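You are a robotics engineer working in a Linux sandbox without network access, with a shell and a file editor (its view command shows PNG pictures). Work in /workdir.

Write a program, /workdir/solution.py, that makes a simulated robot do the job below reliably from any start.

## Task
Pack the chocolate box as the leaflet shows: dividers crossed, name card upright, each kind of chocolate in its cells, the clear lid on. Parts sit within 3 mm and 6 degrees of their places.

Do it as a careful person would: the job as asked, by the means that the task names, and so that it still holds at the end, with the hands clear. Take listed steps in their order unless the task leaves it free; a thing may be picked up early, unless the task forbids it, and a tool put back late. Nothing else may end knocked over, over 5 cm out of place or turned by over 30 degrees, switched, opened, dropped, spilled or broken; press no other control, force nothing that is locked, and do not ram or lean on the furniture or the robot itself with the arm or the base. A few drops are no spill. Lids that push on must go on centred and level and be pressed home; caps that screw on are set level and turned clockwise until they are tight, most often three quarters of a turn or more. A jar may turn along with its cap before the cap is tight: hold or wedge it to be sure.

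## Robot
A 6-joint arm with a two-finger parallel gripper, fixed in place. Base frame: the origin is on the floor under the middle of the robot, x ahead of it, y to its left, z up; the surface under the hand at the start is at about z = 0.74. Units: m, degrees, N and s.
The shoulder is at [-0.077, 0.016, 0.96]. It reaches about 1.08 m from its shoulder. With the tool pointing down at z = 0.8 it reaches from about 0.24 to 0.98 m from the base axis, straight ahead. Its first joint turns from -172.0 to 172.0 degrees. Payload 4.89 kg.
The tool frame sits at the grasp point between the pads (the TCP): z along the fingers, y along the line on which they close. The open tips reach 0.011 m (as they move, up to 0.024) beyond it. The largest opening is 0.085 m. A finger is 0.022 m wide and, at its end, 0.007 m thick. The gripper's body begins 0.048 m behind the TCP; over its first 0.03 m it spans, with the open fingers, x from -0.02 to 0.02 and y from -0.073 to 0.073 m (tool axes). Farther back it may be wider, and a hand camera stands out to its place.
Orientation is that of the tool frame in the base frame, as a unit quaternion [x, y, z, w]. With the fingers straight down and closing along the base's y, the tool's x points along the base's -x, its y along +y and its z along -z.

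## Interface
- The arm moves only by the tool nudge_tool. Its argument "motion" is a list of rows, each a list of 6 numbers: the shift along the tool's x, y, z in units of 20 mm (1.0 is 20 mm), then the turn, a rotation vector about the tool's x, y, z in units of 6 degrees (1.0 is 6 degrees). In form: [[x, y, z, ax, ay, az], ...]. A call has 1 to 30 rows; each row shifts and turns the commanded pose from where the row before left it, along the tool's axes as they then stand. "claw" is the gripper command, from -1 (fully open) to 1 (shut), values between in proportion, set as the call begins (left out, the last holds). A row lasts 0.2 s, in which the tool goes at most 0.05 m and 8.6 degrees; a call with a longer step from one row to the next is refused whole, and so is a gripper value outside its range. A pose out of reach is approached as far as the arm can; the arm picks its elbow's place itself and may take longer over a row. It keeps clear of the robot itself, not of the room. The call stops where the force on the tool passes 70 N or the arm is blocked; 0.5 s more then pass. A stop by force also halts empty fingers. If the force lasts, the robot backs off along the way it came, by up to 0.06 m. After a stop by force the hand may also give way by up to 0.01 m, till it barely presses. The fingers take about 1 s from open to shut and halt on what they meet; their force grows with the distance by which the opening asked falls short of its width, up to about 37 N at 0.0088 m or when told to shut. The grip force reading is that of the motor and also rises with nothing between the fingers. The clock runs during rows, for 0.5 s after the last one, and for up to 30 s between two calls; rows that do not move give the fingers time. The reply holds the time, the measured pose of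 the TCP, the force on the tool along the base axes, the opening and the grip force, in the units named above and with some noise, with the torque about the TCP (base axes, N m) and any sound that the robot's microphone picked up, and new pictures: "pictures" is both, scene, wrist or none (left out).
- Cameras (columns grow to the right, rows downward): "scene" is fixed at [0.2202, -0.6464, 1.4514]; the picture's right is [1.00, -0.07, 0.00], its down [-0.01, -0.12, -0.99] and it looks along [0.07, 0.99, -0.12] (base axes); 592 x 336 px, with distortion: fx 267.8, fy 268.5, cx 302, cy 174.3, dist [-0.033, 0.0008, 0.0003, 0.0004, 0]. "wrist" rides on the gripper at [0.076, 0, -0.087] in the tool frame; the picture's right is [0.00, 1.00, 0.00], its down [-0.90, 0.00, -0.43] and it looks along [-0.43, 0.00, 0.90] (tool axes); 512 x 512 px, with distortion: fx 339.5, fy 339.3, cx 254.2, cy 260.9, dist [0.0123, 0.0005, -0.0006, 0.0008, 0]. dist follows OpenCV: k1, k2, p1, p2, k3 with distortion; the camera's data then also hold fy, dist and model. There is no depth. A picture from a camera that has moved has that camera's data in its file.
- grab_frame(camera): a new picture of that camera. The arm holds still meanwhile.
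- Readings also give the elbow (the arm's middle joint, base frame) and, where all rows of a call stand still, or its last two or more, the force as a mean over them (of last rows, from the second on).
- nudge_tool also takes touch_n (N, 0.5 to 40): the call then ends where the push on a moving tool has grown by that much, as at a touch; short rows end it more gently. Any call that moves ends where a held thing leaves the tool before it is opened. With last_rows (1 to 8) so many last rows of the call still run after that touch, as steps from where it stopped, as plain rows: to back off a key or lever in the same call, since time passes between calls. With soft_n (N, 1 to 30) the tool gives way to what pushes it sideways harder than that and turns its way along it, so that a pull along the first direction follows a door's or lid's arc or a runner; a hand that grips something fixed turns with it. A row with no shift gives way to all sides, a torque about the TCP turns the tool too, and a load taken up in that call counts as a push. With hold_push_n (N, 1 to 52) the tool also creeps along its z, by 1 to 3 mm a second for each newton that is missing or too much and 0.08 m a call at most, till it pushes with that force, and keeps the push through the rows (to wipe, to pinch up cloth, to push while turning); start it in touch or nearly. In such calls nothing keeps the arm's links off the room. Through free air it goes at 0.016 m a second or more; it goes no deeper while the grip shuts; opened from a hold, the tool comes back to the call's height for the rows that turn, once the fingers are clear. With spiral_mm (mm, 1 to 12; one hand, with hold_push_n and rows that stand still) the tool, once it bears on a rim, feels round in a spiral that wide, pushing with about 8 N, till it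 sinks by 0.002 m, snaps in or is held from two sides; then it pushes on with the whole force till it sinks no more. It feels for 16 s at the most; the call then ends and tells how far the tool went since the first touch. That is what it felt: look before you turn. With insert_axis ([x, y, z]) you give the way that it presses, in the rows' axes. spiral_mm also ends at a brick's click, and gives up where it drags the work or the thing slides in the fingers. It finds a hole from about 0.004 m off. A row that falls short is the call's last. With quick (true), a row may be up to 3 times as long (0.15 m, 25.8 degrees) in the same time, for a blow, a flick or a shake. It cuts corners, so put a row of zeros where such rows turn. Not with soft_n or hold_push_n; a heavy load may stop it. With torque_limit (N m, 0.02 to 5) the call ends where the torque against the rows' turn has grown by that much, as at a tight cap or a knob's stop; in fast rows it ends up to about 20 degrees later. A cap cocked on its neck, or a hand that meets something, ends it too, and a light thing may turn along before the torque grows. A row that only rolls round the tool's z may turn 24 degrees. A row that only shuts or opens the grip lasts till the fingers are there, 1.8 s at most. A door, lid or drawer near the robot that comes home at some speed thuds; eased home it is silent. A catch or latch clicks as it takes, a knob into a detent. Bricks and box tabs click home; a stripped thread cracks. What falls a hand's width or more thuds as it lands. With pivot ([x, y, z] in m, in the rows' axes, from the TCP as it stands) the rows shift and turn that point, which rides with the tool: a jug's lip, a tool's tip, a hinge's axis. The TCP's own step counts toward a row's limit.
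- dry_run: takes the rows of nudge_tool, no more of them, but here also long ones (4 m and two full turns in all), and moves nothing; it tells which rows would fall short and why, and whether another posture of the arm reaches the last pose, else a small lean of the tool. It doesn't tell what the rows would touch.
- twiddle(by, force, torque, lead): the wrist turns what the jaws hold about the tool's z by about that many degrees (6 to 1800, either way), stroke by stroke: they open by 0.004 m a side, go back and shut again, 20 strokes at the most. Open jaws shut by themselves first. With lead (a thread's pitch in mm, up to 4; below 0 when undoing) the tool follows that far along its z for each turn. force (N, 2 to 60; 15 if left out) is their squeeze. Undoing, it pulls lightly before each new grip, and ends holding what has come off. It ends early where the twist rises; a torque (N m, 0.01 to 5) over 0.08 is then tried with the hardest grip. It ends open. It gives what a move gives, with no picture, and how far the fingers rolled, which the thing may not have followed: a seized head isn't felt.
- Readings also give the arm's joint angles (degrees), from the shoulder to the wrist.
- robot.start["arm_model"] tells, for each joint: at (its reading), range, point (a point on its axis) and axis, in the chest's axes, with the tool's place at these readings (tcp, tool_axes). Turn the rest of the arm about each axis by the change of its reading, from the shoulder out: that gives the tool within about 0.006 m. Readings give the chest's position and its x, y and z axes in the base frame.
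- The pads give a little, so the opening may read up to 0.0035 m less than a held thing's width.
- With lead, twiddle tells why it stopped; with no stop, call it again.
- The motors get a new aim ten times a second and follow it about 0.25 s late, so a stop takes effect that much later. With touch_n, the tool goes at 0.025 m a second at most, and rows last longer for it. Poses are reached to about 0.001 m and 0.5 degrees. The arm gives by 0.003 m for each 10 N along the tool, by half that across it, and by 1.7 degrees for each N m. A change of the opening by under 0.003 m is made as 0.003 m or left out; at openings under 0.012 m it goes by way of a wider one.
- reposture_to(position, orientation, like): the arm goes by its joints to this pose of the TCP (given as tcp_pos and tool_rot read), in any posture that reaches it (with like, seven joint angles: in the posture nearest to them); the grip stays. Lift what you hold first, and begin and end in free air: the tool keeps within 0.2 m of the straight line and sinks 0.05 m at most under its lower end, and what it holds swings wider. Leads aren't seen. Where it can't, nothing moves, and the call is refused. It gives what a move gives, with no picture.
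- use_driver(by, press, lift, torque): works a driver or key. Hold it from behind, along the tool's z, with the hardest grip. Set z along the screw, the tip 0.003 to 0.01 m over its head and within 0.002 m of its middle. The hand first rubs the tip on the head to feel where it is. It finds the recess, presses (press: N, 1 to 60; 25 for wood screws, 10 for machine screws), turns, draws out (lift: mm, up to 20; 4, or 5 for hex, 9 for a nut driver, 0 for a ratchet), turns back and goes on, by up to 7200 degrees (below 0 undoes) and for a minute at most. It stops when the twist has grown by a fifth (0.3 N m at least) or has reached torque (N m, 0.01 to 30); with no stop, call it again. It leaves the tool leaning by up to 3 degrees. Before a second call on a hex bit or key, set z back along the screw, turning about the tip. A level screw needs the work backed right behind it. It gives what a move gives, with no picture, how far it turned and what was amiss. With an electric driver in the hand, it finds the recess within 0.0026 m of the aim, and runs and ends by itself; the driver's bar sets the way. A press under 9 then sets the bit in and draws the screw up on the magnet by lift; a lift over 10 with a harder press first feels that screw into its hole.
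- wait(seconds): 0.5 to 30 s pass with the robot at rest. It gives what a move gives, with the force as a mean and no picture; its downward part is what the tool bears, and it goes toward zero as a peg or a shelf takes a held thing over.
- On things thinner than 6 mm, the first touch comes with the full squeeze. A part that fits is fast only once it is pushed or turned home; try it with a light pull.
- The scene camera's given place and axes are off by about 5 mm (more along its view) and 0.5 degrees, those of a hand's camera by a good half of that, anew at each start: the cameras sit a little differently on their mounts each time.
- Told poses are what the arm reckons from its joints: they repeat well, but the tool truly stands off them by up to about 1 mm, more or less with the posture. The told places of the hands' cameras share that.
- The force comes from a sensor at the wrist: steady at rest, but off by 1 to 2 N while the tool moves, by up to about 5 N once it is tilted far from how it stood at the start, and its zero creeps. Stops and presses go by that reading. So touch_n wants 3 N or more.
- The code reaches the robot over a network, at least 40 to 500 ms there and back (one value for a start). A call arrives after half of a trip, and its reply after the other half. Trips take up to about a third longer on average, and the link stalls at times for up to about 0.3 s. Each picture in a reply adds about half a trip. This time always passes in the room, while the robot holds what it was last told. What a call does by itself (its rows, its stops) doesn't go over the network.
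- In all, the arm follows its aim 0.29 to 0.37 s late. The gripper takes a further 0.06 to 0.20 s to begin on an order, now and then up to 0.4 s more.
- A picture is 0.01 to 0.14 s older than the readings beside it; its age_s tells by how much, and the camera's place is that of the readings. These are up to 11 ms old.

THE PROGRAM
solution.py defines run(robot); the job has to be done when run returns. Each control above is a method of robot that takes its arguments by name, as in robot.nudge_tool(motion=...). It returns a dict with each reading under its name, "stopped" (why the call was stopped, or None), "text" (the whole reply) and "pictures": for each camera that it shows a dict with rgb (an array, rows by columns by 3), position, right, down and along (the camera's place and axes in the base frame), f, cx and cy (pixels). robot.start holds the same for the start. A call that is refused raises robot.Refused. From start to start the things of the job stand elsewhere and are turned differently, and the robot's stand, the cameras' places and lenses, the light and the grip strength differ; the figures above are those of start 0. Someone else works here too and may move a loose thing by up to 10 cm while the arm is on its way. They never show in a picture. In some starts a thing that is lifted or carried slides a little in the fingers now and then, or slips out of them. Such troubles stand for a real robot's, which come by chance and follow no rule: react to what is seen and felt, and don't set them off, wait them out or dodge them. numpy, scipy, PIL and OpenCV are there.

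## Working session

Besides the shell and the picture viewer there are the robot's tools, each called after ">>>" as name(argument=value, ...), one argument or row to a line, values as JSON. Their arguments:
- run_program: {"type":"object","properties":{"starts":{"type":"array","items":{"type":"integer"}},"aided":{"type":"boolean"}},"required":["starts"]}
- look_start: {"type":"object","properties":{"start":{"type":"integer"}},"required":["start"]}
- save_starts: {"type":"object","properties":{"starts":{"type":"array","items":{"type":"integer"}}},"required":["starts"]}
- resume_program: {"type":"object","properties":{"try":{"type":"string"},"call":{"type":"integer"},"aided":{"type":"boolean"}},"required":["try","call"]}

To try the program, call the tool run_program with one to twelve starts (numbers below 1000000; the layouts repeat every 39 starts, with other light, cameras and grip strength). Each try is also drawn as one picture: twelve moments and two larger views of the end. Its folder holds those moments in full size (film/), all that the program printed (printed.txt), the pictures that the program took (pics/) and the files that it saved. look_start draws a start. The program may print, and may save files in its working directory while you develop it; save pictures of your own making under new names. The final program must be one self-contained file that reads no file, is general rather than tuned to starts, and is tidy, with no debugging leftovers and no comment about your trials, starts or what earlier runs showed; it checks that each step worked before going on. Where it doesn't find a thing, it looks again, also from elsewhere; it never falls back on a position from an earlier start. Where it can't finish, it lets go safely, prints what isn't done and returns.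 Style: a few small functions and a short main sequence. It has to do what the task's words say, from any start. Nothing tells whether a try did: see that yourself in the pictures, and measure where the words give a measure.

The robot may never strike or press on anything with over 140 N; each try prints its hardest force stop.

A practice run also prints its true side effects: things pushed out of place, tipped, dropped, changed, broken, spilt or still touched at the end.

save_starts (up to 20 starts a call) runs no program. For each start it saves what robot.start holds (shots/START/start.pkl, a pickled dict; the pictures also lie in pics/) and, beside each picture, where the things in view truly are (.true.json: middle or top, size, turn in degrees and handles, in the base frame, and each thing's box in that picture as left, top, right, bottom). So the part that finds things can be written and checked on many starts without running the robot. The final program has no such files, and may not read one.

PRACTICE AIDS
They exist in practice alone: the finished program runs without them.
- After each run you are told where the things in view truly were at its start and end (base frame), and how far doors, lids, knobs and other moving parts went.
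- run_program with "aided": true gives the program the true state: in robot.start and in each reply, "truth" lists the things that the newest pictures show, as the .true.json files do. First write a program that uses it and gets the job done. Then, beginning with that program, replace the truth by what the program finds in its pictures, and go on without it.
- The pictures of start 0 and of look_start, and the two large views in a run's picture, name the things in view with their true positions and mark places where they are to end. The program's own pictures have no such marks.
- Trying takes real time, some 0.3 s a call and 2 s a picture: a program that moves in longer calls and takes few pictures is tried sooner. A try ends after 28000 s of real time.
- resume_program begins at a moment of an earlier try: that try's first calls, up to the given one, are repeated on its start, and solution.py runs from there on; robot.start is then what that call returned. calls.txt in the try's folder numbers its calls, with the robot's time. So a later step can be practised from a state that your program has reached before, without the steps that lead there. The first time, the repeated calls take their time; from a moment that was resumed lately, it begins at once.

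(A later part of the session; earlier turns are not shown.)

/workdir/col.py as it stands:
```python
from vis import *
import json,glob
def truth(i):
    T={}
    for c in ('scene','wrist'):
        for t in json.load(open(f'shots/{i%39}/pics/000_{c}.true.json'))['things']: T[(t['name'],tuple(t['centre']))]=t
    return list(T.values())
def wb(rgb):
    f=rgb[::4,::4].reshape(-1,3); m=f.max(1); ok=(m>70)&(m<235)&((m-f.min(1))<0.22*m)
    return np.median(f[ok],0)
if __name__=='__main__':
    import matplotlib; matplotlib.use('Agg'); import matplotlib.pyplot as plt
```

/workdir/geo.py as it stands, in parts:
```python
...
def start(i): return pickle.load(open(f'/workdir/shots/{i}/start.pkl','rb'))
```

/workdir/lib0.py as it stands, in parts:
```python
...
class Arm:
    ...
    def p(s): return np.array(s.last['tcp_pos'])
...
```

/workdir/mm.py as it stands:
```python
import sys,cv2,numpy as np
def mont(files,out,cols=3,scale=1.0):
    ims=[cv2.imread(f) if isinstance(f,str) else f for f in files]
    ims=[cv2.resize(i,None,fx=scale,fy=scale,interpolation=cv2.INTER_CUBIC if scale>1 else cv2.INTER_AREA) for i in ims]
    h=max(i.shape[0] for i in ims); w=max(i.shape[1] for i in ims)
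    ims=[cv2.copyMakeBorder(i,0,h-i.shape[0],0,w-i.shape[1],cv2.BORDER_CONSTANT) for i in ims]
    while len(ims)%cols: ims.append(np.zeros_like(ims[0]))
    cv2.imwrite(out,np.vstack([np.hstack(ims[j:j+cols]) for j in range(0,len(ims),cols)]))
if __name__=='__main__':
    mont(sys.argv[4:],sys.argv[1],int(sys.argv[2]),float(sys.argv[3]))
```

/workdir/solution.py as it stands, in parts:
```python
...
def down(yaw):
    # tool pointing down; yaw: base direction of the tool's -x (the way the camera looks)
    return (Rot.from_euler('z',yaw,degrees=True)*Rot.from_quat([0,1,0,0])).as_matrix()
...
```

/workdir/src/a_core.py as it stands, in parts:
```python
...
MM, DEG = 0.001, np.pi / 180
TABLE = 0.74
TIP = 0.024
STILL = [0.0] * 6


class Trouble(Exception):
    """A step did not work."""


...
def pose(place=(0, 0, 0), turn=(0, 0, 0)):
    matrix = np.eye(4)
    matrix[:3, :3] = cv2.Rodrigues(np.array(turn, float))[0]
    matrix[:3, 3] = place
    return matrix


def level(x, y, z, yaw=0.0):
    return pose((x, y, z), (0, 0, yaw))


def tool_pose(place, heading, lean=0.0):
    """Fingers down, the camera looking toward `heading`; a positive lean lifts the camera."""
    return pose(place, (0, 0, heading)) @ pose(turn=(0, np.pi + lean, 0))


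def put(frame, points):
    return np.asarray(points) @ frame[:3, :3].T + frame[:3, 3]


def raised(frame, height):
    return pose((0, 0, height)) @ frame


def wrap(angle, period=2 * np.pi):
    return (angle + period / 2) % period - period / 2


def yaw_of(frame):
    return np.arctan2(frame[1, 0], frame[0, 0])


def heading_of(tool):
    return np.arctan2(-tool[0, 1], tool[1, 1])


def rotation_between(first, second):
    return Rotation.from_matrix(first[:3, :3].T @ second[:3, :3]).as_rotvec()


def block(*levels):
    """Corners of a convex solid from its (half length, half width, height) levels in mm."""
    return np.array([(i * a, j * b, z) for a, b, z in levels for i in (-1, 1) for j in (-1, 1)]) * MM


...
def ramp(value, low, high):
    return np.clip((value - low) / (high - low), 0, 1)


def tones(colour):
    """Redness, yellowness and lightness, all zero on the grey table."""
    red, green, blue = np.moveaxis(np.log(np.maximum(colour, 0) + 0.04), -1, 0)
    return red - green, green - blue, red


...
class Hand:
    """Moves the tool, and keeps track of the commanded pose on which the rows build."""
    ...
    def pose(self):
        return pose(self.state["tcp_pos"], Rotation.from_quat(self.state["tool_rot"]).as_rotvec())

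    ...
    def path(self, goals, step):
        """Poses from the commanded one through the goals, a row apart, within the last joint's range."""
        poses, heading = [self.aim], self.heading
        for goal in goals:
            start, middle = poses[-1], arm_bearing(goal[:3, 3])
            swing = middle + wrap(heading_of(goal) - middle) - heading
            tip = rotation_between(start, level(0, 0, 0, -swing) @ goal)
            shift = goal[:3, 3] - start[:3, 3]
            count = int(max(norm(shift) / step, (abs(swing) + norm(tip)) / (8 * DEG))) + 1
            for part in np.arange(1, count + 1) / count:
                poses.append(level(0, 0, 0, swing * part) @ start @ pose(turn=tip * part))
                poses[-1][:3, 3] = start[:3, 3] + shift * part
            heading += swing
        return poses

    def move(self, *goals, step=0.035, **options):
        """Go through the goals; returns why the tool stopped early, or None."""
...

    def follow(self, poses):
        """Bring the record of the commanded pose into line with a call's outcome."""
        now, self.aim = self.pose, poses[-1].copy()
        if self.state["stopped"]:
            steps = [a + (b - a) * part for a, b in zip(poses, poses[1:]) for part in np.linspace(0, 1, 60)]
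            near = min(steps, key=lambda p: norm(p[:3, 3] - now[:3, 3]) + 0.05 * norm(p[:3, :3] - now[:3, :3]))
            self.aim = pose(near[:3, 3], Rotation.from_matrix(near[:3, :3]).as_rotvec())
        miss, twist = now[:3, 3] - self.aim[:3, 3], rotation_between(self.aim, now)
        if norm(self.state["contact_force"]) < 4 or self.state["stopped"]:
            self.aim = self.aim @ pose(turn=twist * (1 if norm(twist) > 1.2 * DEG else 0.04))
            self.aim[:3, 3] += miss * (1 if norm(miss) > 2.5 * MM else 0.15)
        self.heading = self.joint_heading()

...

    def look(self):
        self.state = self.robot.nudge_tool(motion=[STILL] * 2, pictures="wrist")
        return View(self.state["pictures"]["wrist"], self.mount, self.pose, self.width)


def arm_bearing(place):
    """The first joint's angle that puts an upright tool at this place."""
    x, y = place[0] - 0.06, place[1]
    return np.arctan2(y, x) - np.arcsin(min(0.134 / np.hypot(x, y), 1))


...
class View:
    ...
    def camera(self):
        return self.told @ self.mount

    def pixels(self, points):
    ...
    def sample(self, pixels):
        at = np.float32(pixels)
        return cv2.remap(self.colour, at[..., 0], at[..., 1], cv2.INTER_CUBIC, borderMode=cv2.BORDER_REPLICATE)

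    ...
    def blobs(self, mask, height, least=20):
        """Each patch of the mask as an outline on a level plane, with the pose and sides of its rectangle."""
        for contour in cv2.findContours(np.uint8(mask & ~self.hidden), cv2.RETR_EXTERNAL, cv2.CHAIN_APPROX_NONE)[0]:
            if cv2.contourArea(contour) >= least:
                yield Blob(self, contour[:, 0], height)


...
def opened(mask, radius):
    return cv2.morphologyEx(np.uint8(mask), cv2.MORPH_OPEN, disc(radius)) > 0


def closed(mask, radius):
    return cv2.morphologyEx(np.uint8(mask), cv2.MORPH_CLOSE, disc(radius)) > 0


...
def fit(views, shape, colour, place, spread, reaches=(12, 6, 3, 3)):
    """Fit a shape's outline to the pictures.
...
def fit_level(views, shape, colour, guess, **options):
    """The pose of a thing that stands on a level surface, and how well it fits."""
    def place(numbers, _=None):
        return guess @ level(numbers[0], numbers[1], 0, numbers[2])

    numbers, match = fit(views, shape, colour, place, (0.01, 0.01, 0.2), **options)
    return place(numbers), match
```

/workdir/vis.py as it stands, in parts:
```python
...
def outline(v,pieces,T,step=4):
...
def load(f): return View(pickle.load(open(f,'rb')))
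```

View /workdir/tmp/m.png

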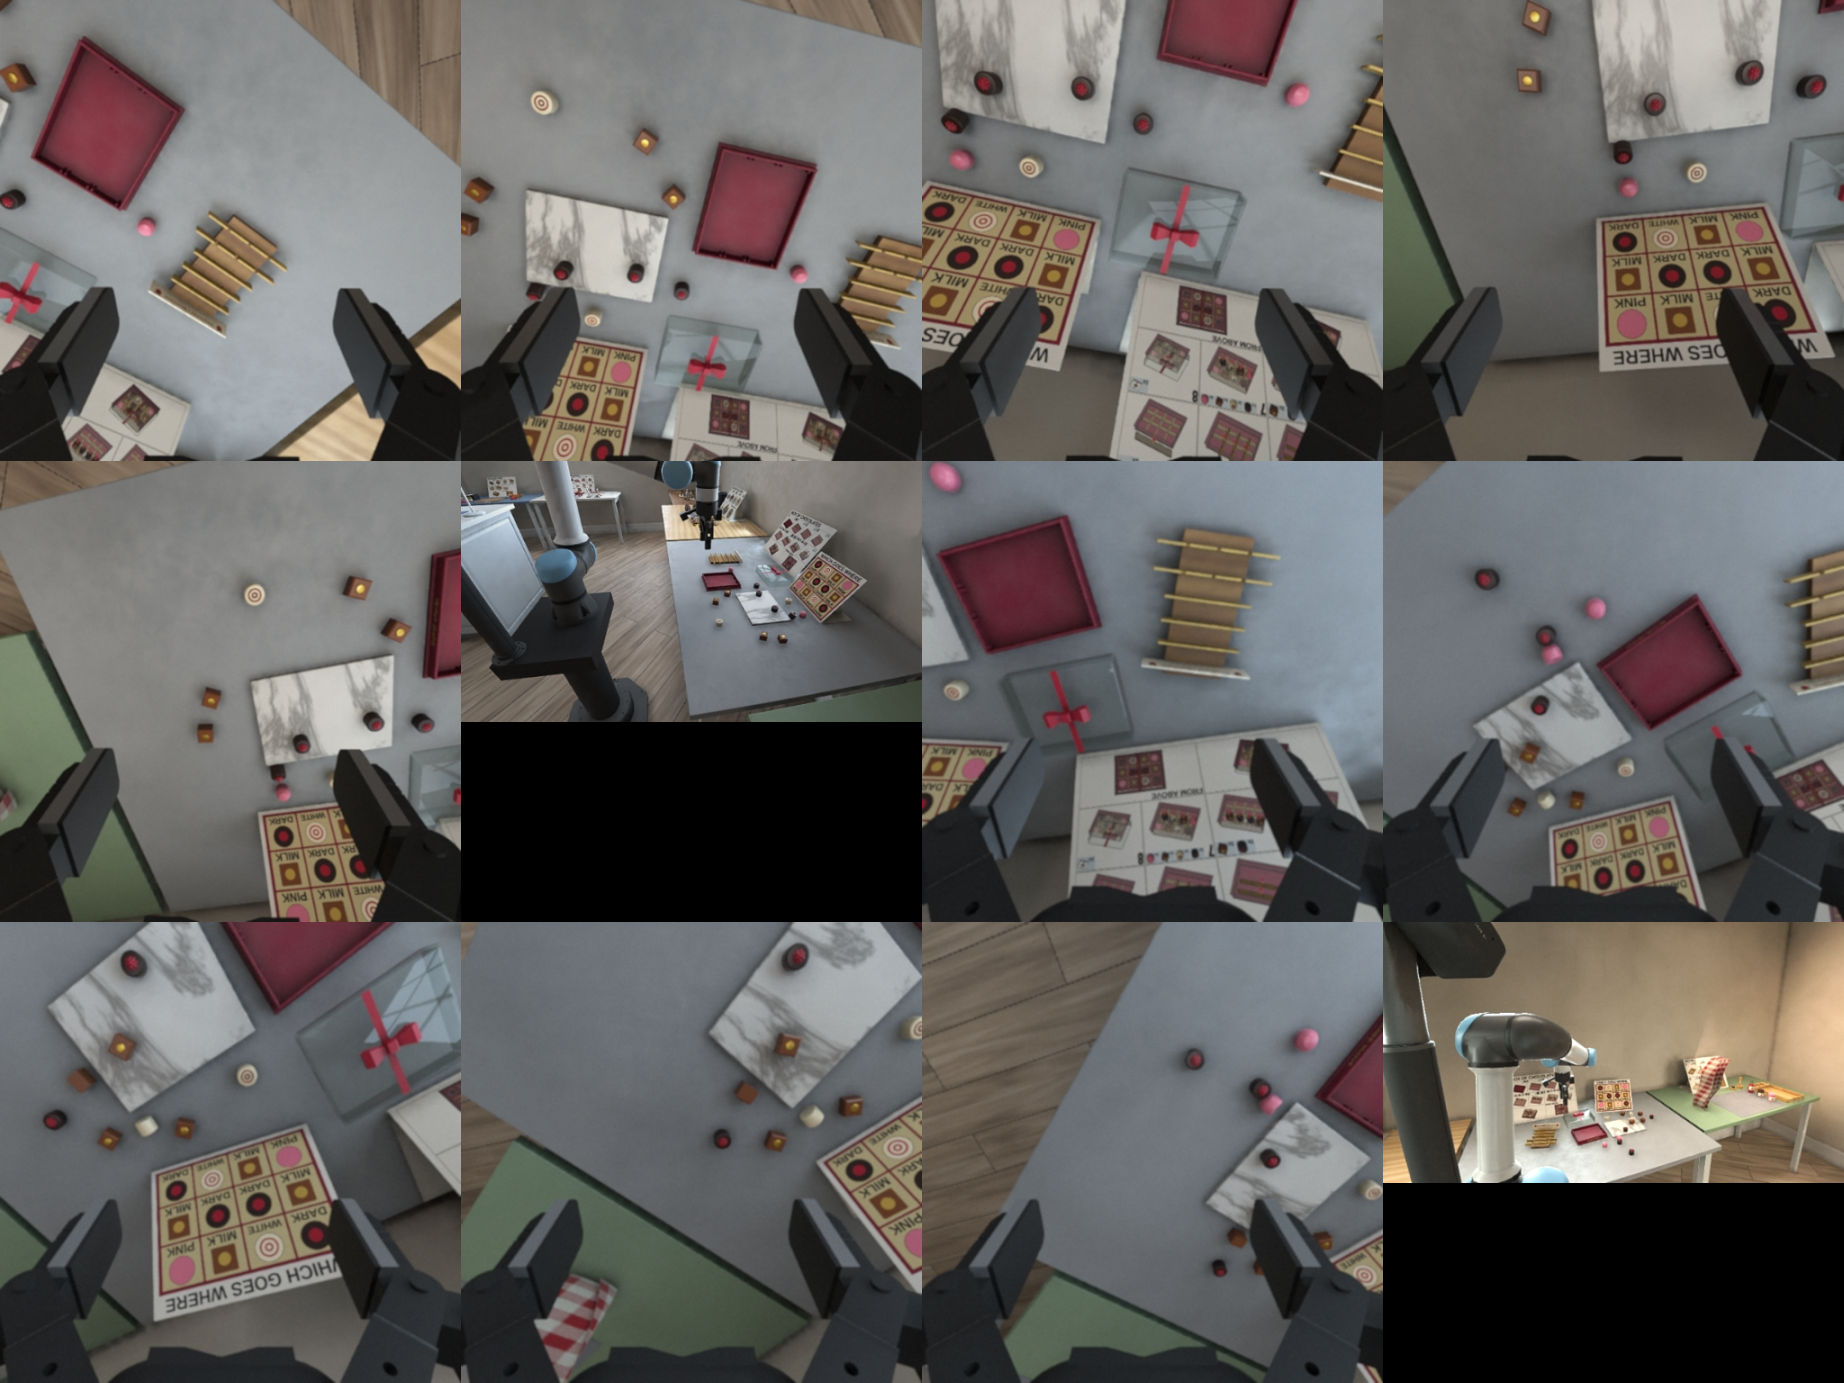

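```bash
cd /workdir && df -h . | tail -1 && ls runs/007_start40/pics && cat runs/007_start40/pics/*3_wrist.json | head -c 900; cat runs/007_start40/calls.txt | cut -c1-200 | head -5; cat > m1.py <<'EOF'
import pickle,cv2,sys,numpy as np
from mm import mont
from col import truth
ims=[]
for i in (12,13,14,15,16,17):
    r=pickle.load(open(f'runs/004_start27/v{i}.pkl','rb')); ims.append(r['pictures']['wrist']['rgb'][...,::-1].copy())
mont(ims,'tmp/m.png',3,1.2)
for s in range(39):
    r=pickle.load(open(f'shots/{s}/start.pkl','rb')); T=truth(s); b=T[0]; p=r['tcp_pos']
    B=lambda p:(round(np.degrees(np.arctan2(p[1],p[0]-.06))),round(float(np.hypot(p[1],p[0]-.06)),2))
    d=[t for t in T if t['name']=='name card']
    print(s,B(p),p[2],r['joint angles'][0],r['joint angles'][-1],B(b['centre']),b['yaw'],b['foot_top_z'][0],d and (B(d[0]['centre']),d[0]['yaw']), r['chest position'])
EOF
python m1.py
```

```text
/dev/vda        252G  1.7G   80G   3% /
000_scene.json
000_scene.png
000_wrist.json
000_wrist.png
003_wrist.json
003_wrist.png
006_wrist.json
006_wrist.png
009_wrist.json
009_wrist.png
011_wrist.json
011_wrist.png
014_wrist.json
014_wrist.png
{"position": [0.5379, 0.3358, 1.1876], "right": [-0.5706, 0.8213, -0.0011], "down": [0.7427, 0.5165, 0.4262], "along": [0.3506, 0.2423, -0.9046], "f": 339.5, "cx": 254.2, "cy": 260.9, "fy": 339.3, "dist": [0.0123, 0.0005, -0.0006, 0.0008, 0], "model": "radial", "age_s": 0.052}1 1.6 s nudge_tool
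2 4.1 s nudge_tool
3 5.4 s nudge_tool
4 7.8 s nudge_tool
5 9.1 s nudge_tool
0 (99, 0.49) 1.0417 83.3 83.3 (63, 0.73) -10.0 0.74 ((80, 0.86), -12.0) [0.0, -0.0002, 0.9598]
1 (11, 0.51) 1.0103 -4.1 -4.0 (20, 0.66) 0.0 0.74 ((31, 0.93), -93.0) [-0.0001, -0.0001, 0.9602]
2 (57, 0.59) 1.0231 43.6 43.6 (66, 0.67) -178.0 0.74 ((85, 0.69), -8.0) [0.0, -0.0, 0.9601]
3 (45, 0.42) 1.0053 26.7 26.8 (56, 0.62) -45.0 0.74 ((75, 0.71), -51.0) [0.0, -0.0002, 0.9602]
4 (47, 0.43) 1.0772 28.7 28.7 (3, 0.65) -90.0 0.74 ((17, 0.72), -127.0) [-0.0001, -0.0, 0.96]
5 (25, 0.51) 0.9831 9.7 9.7 (61, 0.67) -18.0 0.74 ((84, 0.65), 20.0) [0.0001, 0.0001, 0.9598]
6 (76, 0.56) 1.0022 62.5 62.5 (66, 0.66) 5.0 0.74 ((86, 0.75), -16.0) [0.0001, 0.0, 0.96]
7 (22, 0.5) 1.0592 6.7 6.7 (60, 0.71) 2.0 0.74 ((80, 0.69), 5.0) [0.0, 0.0002, 0.9603]
8 (82, 0.49) 1.0787 66.0 66.0 (71, 0.63) 0.0 0.74 ((89, 0.73), -1.0) [0.0, 0.0001, 0.96]
9 (78, 0.54) 0.9888 63.8 63.8 (66, 0.65) 1.0 0.74 ((90, 0.6), 20.0) [-0.0001, 0.0002, 0.96]
10 (53, 0.52) 1.0728 37.7 37.7 (58, 0.54) -170.0 0.74 ((82, 0.66), -29.0) [0.0001, -0.0001, 0.96]
11 (30, 0.5) 0.9955 14.4 14.4 (70, 0.64) -4.0 0.74 ((88, 0.64), -27.0) [-0.0, 0.0001, 0.9598]
12 (82, 0.47) 1.0319 65.1 65.1 (69, 0.7) 8.0 0.74 ((93, 0.66), 28.0) [-0.0001, -0.0003, 0.9599]
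13 (39, 0.59) 1.0567 26.1 26.1 (72, 0.69) 5.0 0.74 ((87, 0.7), -34.0) [0.0, -0.0001, 0.9599]
14 (-30, 0.38) 1.0299 -50.5 -50.5 (3, 0.75) -87.0 0.74 ((17, 0.89), -75.0) [0.0001, 0.0001, 0.9601]
15 (20, 0.5) 1.0786 4.1 4.1 (70, 0.67) -101.0 0.74 ((86, 0.74), -19.0) [-0.0001, 0.0002, 0.9603]
16 (88, 0.49) 1.0438 71.9 71.8 (68, 0.7) 0.0 0.74 ((87, 0.67), 4.0) [0.0001, 0.0, 0.96]
17 (33, 0.43) 1.0661 14.9 14.9 (49, 0.58) -154.0 0.74 ((63, 0.78), -59.0) [-0.0002, -0.0001, 0.96]
18 (71, 0.58) 1.0202 57.3 57.3 (68, 0.71) 0.0 0.74 ((92, 0.77), 30.0) [-0.0, -0.0, 0.9601]
19 (103, 0.65) 1.0106 91.3 91.2 (64, 0.73) 5.0 0.74 ((82, 0.61), 23.0) [0.0002, 0.0, 0.96]
20 (72, 0.55) 0.9814 57.9 57.9 (26, 0.56) 132.0 0.74 ((52, 0.8), -29.0) [0.0001, 0.0001, 0.96]
21 (37, 0.44) 1.0424 19.0 19.0 (72, 0.74) 5.0 0.74 ((89, 0.86), 2.0) [-0.0001, 0.0001, 0.9601]
22 (62, 0.44) 1.0039 44.5 44.4 (73, 0.56) -9.0 0.74 ((93, 0.7), -9.0) [-0.0001, 0.0, 0.9601]
23 (77, 0.62) 1.0505 64.4 64.5 (70, 0.71) -2.0 0.74 ((90, 0.73), 28.0) [0.0001, -0.0, 0.96]
24 (77, 0.63) 1.0326 64.6 64.7 (60, 0.7) -4.0 0.74 ((76, 0.7), -22.0) [0.0, -0.0, 0.9601]
25 (81, 0.61) 1.0841 68.4 68.5 (46, 0.7) -37.0 0.74 ((65, 0.81), -28.0) [0.0001, -0.0, 0.9602]
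26 (59, 0.43) 1.0585 40.6 40.6 (59, 0.7) 4.0 0.74 ((79, 0.79), -24.0) [0.0001, -0.0001, 0.9601]
27 (44, 0.43) 1.0071 26.2 26.3 (68, 0.62) 179.0 0.74 ((88, 0.6), -2.0) [-0.0001, 0.0001, 0.96]
28 (37, 0.57) 1.0654 23.2 23.3 (59, 0.71) 4.0 0.74 ((75, 0.66), -13.0) [-0.0, -0.0001, 0.96]
29 (66, 0.53) 1.0573 51.4 51.4 (66, 0.65) 96.0 0.74 ((85, 0.62), 8.0) [-0.0, -0.0001, 0.9601]
30 (47, 0.57) 1.0442 33.2 33.3 (59, 0.7) 0.0 0.74 ((76, 0.6), -4.0) [0.0001, -0.0001, 0.9601]
31 (19, 0.55) 1.032 4.5 4.5 (59, 0.71) 1.0 0.74 ((76, 0.75), -23.0) [0.0002, 0.0, 0.9601]
32 (74, 0.45) 0.9804 56.0 56.1 (70, 0.64) -3.0 0.74 ((91, 0.62), 15.0) [-0.0, 0.0002, 0.9601]
33 (28, 0.48) 1.0603 12.0 12.0 (67, 0.67) 0.0 0.74 ((90, 0.69), 25.0) [-0.0, 0.0001, 0.9599]
34 (1, 0.57) 1.0295 -12.4 -12.5 (2, 0.72) -90.0 0.74 ((16, 0.9), -119.0) [0.0001, 0.0, 0.96]
35 (13, 0.5) 1.0673 -2.1 -2.2 (57, 0.72) -8.0 0.74 ((76, 0.69), -16.0) [-0.0, 0.0, 0.96]
36 (34, 0.55) 1.0101 20.3 20.3 (59, 0.7) 0.0 0.74 ((74, 0.61), 3.0) [-0.0, -0.0001, 0.9601]
37 (79, 0.46) 0.9951 61.9 61.9 (67, 0.66) 5.0 0.74 ((92, 0.68), 15.0) [-0.0, -0.0, 0.96]
38 (74, 0.46) 1.0798 56.9 57.0 (63, 0.68) 0.0 0.74 ((84, 0.71), 6.0) [-0.0, 0.0001, 0.96]
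```

View /workdir/tmp/m.png

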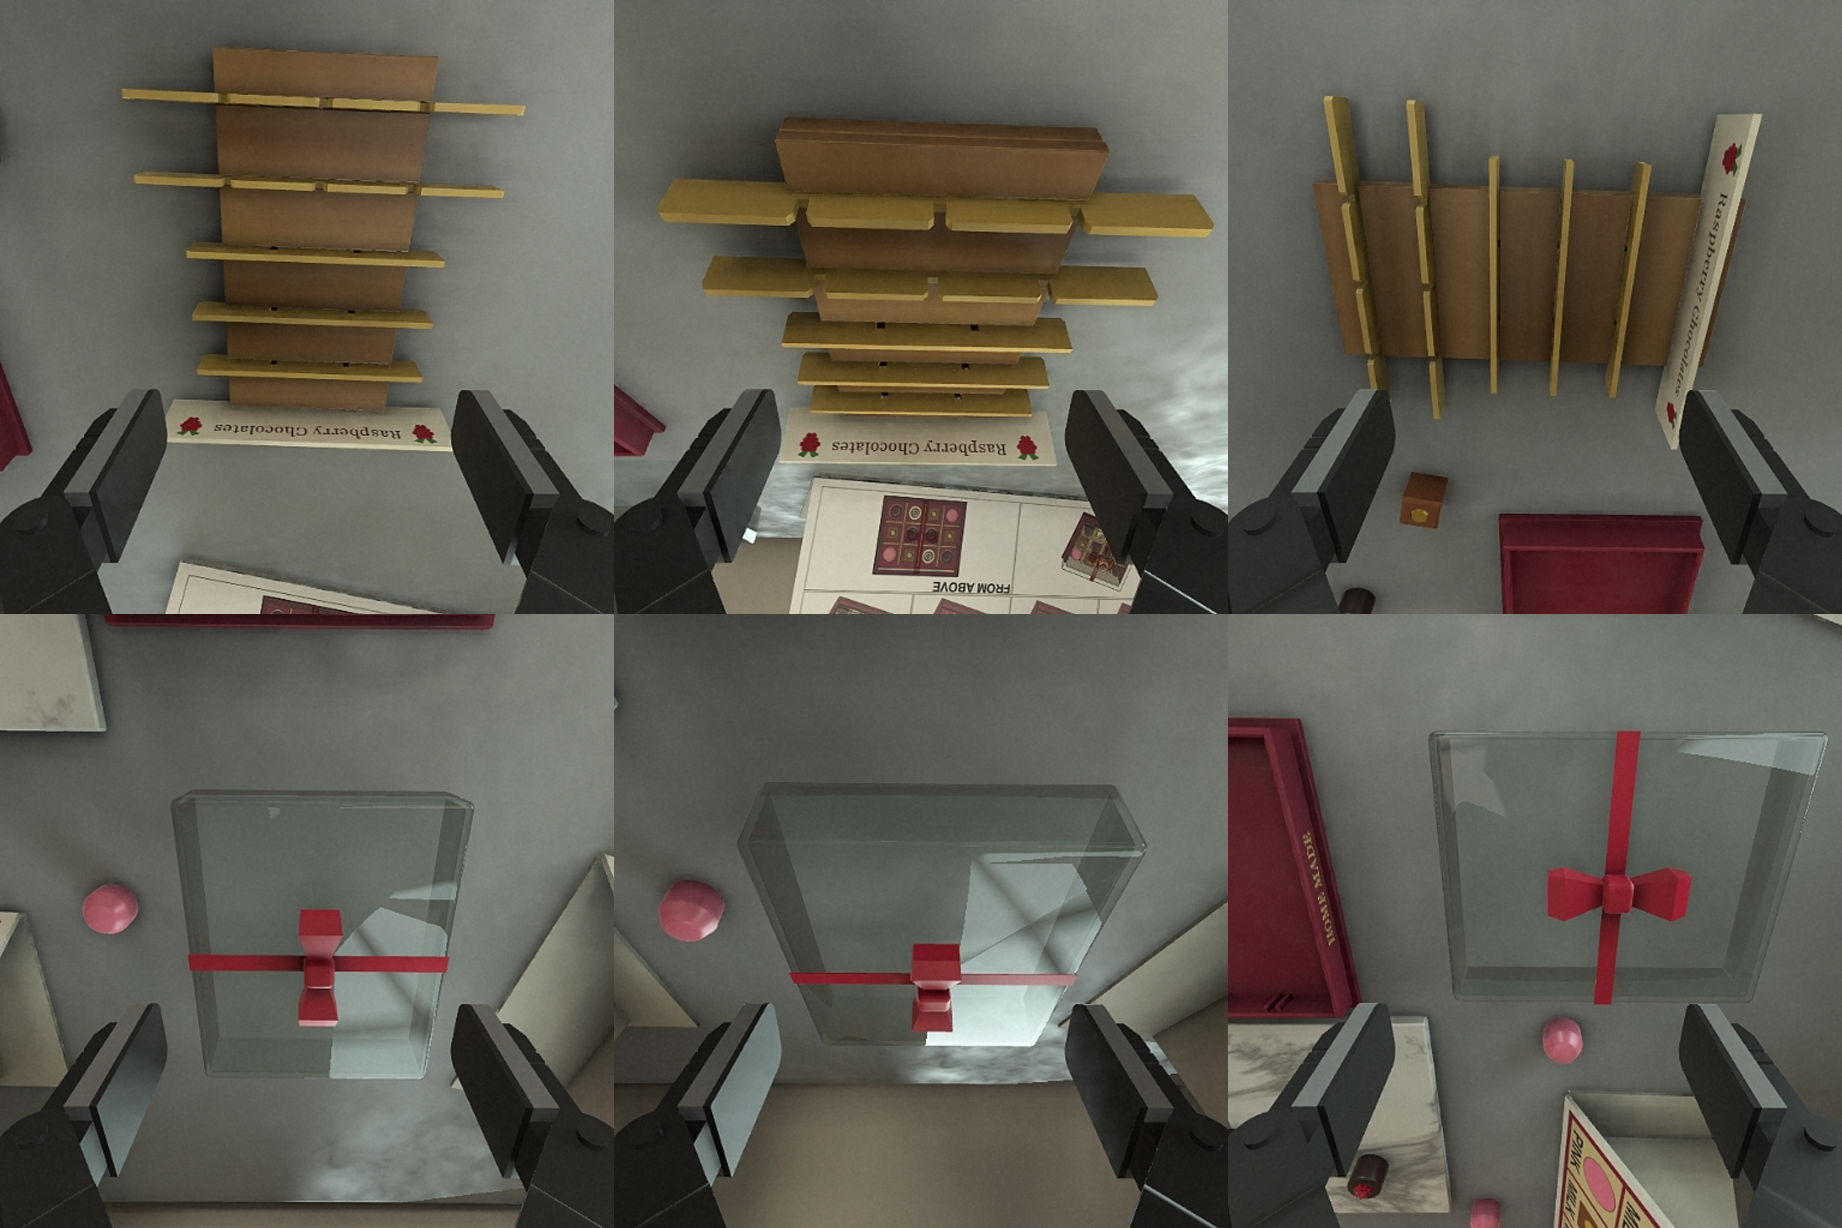

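```bash
cd /workdir && cat > build.py <<'EOF'
import sys,glob
parts=[open(f).read().strip() for f in sorted(glob.glob('src/[a-y]_*.py'))]
text='\n\n\n'.join(parts)+'\n'
if len(sys.argv)>1 and sys.argv[1]!='final':
    text+='\n\n'+open('src/zdev.py').read()
    for f in sys.argv[1:]:
        if f!='dev': text+='\n\n'+open(f).read()
open('solution.py','w').write(text)
compile(text,'solution.py','exec'); print(len(text.splitlines()),'lines')
EOF
cat > src/zdev.py <<'EOF'
import pickle, sys, time
_meta = []
def r3(x, k=1000, n=1): return np.round(np.array(x) * k, n).tolist()
def P(f): return f"{r3(f[:3,3])} yaw {yaw_of(f)/DEG:.2f} tilt {np.degrees(np.arccos(np.clip(f[2,2],-1,1))):.1f}"
_log = open('dev.txt', 'w')
def dbg(*a): print(*a, file=_log, flush=True)
_calls = [0]
class _Robot:
    def __init__(s, r): s.r = r; s.start = r.start; s.Refused = r.Refused
    def __getattr__(s, n):
        def f(**k):
            out = getattr(s.r, n)(**k); _calls[0] += 1
            if out.get('stopped') or 'touch_n' in k or 'claw' in k or 'hold_push_n' in k or 'sound' in out.get('text',''):
                dbg(f"   #{_calls[0]} {n} { {a:(round(b,3) if isinstance(b,float) else b) for a,b in k.items() if a!='motion'} } tcp {out.get('tcp_pos')} F {out.get('contact_force')} w {out.get('width')} g {out.get('grasp_force')} STOP {out.get('stopped')}", [l for l in out['text'].splitlines() if 'sound' in l])
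            return out
        return f
_look = Hand.look
def _look2(self):
    v = _look(self); v.n = _calls[0]
    pic = {k: x for k, x in self.state['pictures']['wrist'].items() if k != 'rgb'}
    _meta.append(dict(n=v.n, pic=pic, mount=self.mount, tool=v.tool, width=v.width, by=sys._getframe(1).f_code.co_name, truth=self.state.get('truth')))
    pickle.dump(_meta, open('meta.pkl', 'wb'))
    dbg(f"  look #{v.n} by {_meta[-1]['by']} t={self.state['time_s']}")
    return v
Hand.look = _look2
def _trace(name, owner=None):
    f = getattr(owner, name) if owner else globals()[name]
    def show(x):
        if isinstance(x, np.ndarray): return P(x) if x.shape == (4, 4) else str(r3(x, 1, 4))[:150]
        if isinstance(x, (tuple, list)): return '(' + ', '.join(show(y) for y in x[:14]) + ')'
        if isinstance(x, (float, np.floating)): return f'{x:.4f}'
        if hasattr(x, 'name'): return x.name + (' ' + P(x.pose) if getattr(x, 'pose', None) is not None else '')
        return str(x)[:60] if isinstance(x, (str, int, bool, np.bool_, type(None))) else '.'
    def g(*a, **k):
        t = time.process_time()
        try: out = f(*a, **k)
        except Trouble as e: dbg(f' {name} TROUBLE {e}'); raise
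        dbg(f' {name}{show(a)} -> {show(out)} [{time.process_time()-t:.1f}s]'); return out
    if owner: setattr(owner, name, g)
    else: globals()[name] = g
for _n in open('/dev/null').read().split() + TRACE if 'TRACE' in globals() else []: pass
_run = run
def run(robot):
    for n in ('calibrate', 'front_score', 'seek', 'fit_level', 'fit_hold', 'insert', 'take_part', 'stands', 'inspect', 'plan_grasp', 'in_cell', 'spot_chocolates'):
        if n in globals(): _trace(n)
    (globals().get('TEST') or _run)(_Robot(robot))
EOF
sed -i '/^for _n in open/d' src/zdev.py
python - <<'EOF'
s=open('/workdir/src/a_core.py').read()
s=s.replace('''def arm_bearing(place):
    """The first joint's angle that puts an upright tool at this place."""
    x, y = place[0] - 0.06, place[1]
    return np.arctan2(y, x) - np.arcsin(min(0.134 / np.hypot(x, y), 1))
''','''def bearing(place):
    """The direction of a place from the first joint's axis."""
    return np.arctan2(place[1] - AXIS[1], place[0] - AXIS[0])


def arm_bearing(tool):
    """The first joint's angle at this pose of the tool."""
    wrist = put(tool, (0, 0, -WRIST))
    return bearing(wrist) - np.arcsin(min(SIDESTEP / norm((wrist - AXIS)[:2]), 1))


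def stretch(tool):
    """How much of the arm's length this pose takes."""
    across = level(0, 0, 0, arm_bearing(tool))[:3, 1]
    link = np.cross(tool[:3, 2], across)
    return norm(put(tool, (0, 0, -WRIST)) - LINK * link / norm(link) - SIDESTEP * across - AXIS) / ARM


def roll_of(tool):
    """About the last joint's angle at this pose."""
    return abs(wrap(heading_of(tool) - arm_bearing(tool)))


def reachable(tool):
    return stretch(tool) < MOST_STRETCH and roll_of(tool) < MOST_ROLL


def within_reach(tool):
    """The pose, drawn toward the robot as far as needed."""
    while stretch(tool) > MOST_STRETCH:
        tool = pose(level(0, 0, 0, bearing(tool[:3, 3]))[:3, 0] * -0.005) @ tool
    return tool
''')
s=s.replace("arm_bearing(goal[:3, 3])","arm_bearing(goal)")
s=s.replace('''STILL = [0.0] * 6
''','''STILL = [0.0] * 6
AXIS = np.array([0.06, 0.0, 0.96])
ARM, SIDESTEP, LINK, WRIST = 0.817, 0.134, 0.1, 0.242
MOST_STRETCH, MOST_ROLL = 0.985, 160 * DEG
CARRY = TABLE + 0.14
''')
s=s.replace('''    def follow(self, poses):''','''    def travel(self, goal):
        """Up, across and down."""
        height = max(CARRY, self.aim[2, 3], goal[2, 3])
        over = [within_reach(raised(end, height - end[2, 3])) for end in (self.aim, goal)]
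        near = norm(goal[:2, 3] - self.aim[:2, 3]) < 0.02 and norm(rotation_between(self.aim, goal)) < 10 * DEG
        stopped = self.move(*([] if near else over), goal)
        if stopped:
            raise Trouble(stopped)

    def follow(self, poses):''')
s=s.replace('''    def look(self):''','''    def look_at(self, place, height, heading=None, slant=20 * DEG):
        """A picture from this far above a place, which lies `slant` ahead of straight down."""
        heading = bearing(place) if heading is None else heading
        tool = tool_pose(place, heading) @ pose((height * np.tan(slant) - 0.076, 0, 0.087 - height))
        self.travel(within_reach(tool))
        return self.look()

    def look(self):''')
open('/workdir/src/a_core.py','w').write(s)
EOF
cat > src/b_find.py <<'EOF'
# ---------------------------------------------------------------- box, rack and lid

class Thing:
    """A large thing on the table, found by its colour and outline."""

    def __init__(self, name, shape, colour, sides, height, tidy):
        self.name, self.shape, self.colour = name, shape, colour
        self.sides, self.height, self.tidy = np.array(sides) * MM, TABLE + height * MM, tidy
        self.pose = None

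    def candidates(self, view):
        """Fitted poses of the patches that have this thing's colour and size, each with its match."""
        for blob in view.blobs(self.tidy(self.colour(*view.tones) > 0.6), self.height, 200):
            ratio = np.array([blob.length, blob.breadth]) / self.sides
            if ratio.max() < 1.25 and ratio.min() > 0.8 and norm(blob.middle) < 1.1:
                yaw = blob.yaw - np.pi / 2 * (np.ptp(self.shape[0][:, 1]) > np.ptp(self.shape[0][:, 0]))
                yield fit_level([view], self.shape, self.colour, level(*blob.middle, TABLE, yaw))

    def update(self, views, least=0.5):
        """Follow the thing to where these pictures show it; tells whether they do."""
        found = [fit_level(views, self.shape, self.colour, self.pose)] if self.pose is not None else []
        if not found or found[0][1] < 0.8:
            found += [each for view in views for each in self.candidates(view)]
        frame, match = max(found, key=lambda each: each[1], default=(None, 0))
        if match < least:
            return False
        if self.pose is not None and abs(wrap(yaw_of(frame) - yaw_of(self.pose))) > np.pi / 2:
            frame = frame @ level(0, 0, 0, np.pi)
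        self.pose = frame
        return True


def warm(red, yellow, light):
    return ramp(yellow, 0.1, 0.28)


def make_things():
    box = [block((88.5, 72.5, 0), (88.5, 72.5, 5.3)), block((83.7, 67.7, 0), (83.7, 67.7, 22.7))]
    rack = [block((40, 96, 0), (40, 96, 14))]
    lid = [block((5, 72, 38), (5, 72, 39)), block((32, 10, 38), (32, 10, 54))]
    return (Thing("box", box, crimson, (174, 143), 15, lambda mask: opened(mask, 3)),
            Thing("rack", rack, warm, (190, 92), 12, lambda mask: opened(closed(mask, 2), 8)),
            Thing("lid", lid, crimson, (138, 70), 42, lambda mask: closed(mask, 1)))


def look_about(hand):
    """Pictures all round from where the hand is."""
    place = np.r_[hand.aim[:2, 3], TABLE + 0.38]
    for turn in (0, 55, -55, -110, 110):
        hand.travel(tool_pose(place, bearing(place) + turn * DEG, 12 * DEG))
        yield hand.look()


def survey(hand, middle, shift=0.0):
    """Pictures of the table round a place."""
    views = []
    for turn, radius in ((26, 0.56), (0, 0.56), (-28, 0.56), (-26, 0.8), (-4, 0.8), (20, 0.8)):
        way = bearing(middle) + turn * DEG + shift
        hand.travel(tool_pose(put(level(*AXIS[:2], TABLE, way), (radius, 0, 0.36)), way))
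        views.append(hand.look())
    return views


def seek(hand, thing):
    """Look where a thing was last seen, then from higher up, then all round."""
    for height in (0.27, 0.42) if thing.pose is not None else ():
        if thing.update([hand.look_at(thing.pose[:3, 3], height)]):
            return thing.pose
    for view in look_about(hand):
        if thing.update([view]) and thing.update([hand.look_at(thing.pose[:3, 3], 0.27)]):
            return thing.pose
    raise Trouble(f"the {thing.name} is not to be seen")


def front_score(views, box):
    """How much more gold lettering the front wall shows than the back wall."""
    x, z = np.meshgrid(np.linspace(-0.03, 0.03, 60), np.linspace(0.009, 0.019, 8))
    scores = []
    for side in (-1, 1):
        view = max(views, key=lambda each: side * put(inv(box), each.camera[:3, 3])[1])
        red, yellow, _ = tones(view.sample(view.pixels(put(box, np.stack([x, x * 0 + side * 0.0677, z], -1)))))
        scores.append(np.percentile(yellow - red, 85))
    return scores[0] - scores[1]


def calibrate(hand, box):
    """Look at the box from four sides, to learn how the camera sits and which wall is the front."""
    views = []
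    for quarter, height, slant, aside in ((0, 0.19, 20, 0.03), (1, 0.24, 34, -0.05), (2, 0.3, 8, 0.08), (3, 0.22, 34, 0)):
        heading = yaw_of(box.pose) + quarter * np.pi / 2
        middle = bearing(box.pose[:3, 3]) - 11 * DEG
        heading = middle + np.clip(wrap(heading - middle), -150 * DEG, 150 * DEG)
        place = put(level(*box.pose[:3, 3], heading), (0, aside, 0))
        views.append(hand.look_at(place, height, heading, slant * DEG))

    def place(numbers, view):
        view.mount = pose(numbers[3:6], numbers[6:])
        return box.pose @ level(numbers[0], numbers[1], 0, numbers[2])

    spread = [0.01, 0.01, 0.1] + [0.003] * 3 + [0.35 * DEG] * 3
    numbers, _ = fit(views, box.shape, box.colour, place, spread, (20, 10, 5, 3, 3))
    frame = [place(numbers, view) for view in views][0]
    matches = [fit([view], box.shape, box.colour, lambda *_: frame, [1], (3,))[1] for view in views]
    front = front_score(views, frame)
    if min(matches) < 0.6 or abs(front) < 0.05:
        raise Trouble("the pictures of the box disagree")
    hand.mount, box.pose = views[0].mount, frame @ level(0, 0, 0, 0 if front > 0 else np.pi)
    return numbers, matches
EOF
cat > src/y_main.py <<'EOF'
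def run(robot):
    pass
EOF
cat > tmp/T.py <<'EOF'
def TEST(robot):
    hand = Hand(robot); box, rack, lid = make_things()
    seek(hand, box)
    for k in range(3):
        try:
            calibrate(hand, box); break
        except Trouble as e:
            print(e); seek(hand, box)
    print(P(box.pose))
    views = survey(hand, box.pose[:3,3])
    for t in (rack, lid):
        ok = t.update(views, .3)
        print(t.name, ok, ok and P(t.pose))
        if ok:
            for turn in (0, 90, -90):
                hand.look_at(t.pose[:3,3], .22, bearing(t.pose[:3,3]) + turn*DEG)
EOF
python build.py tmp/T.py
```

```text
587 lines
```

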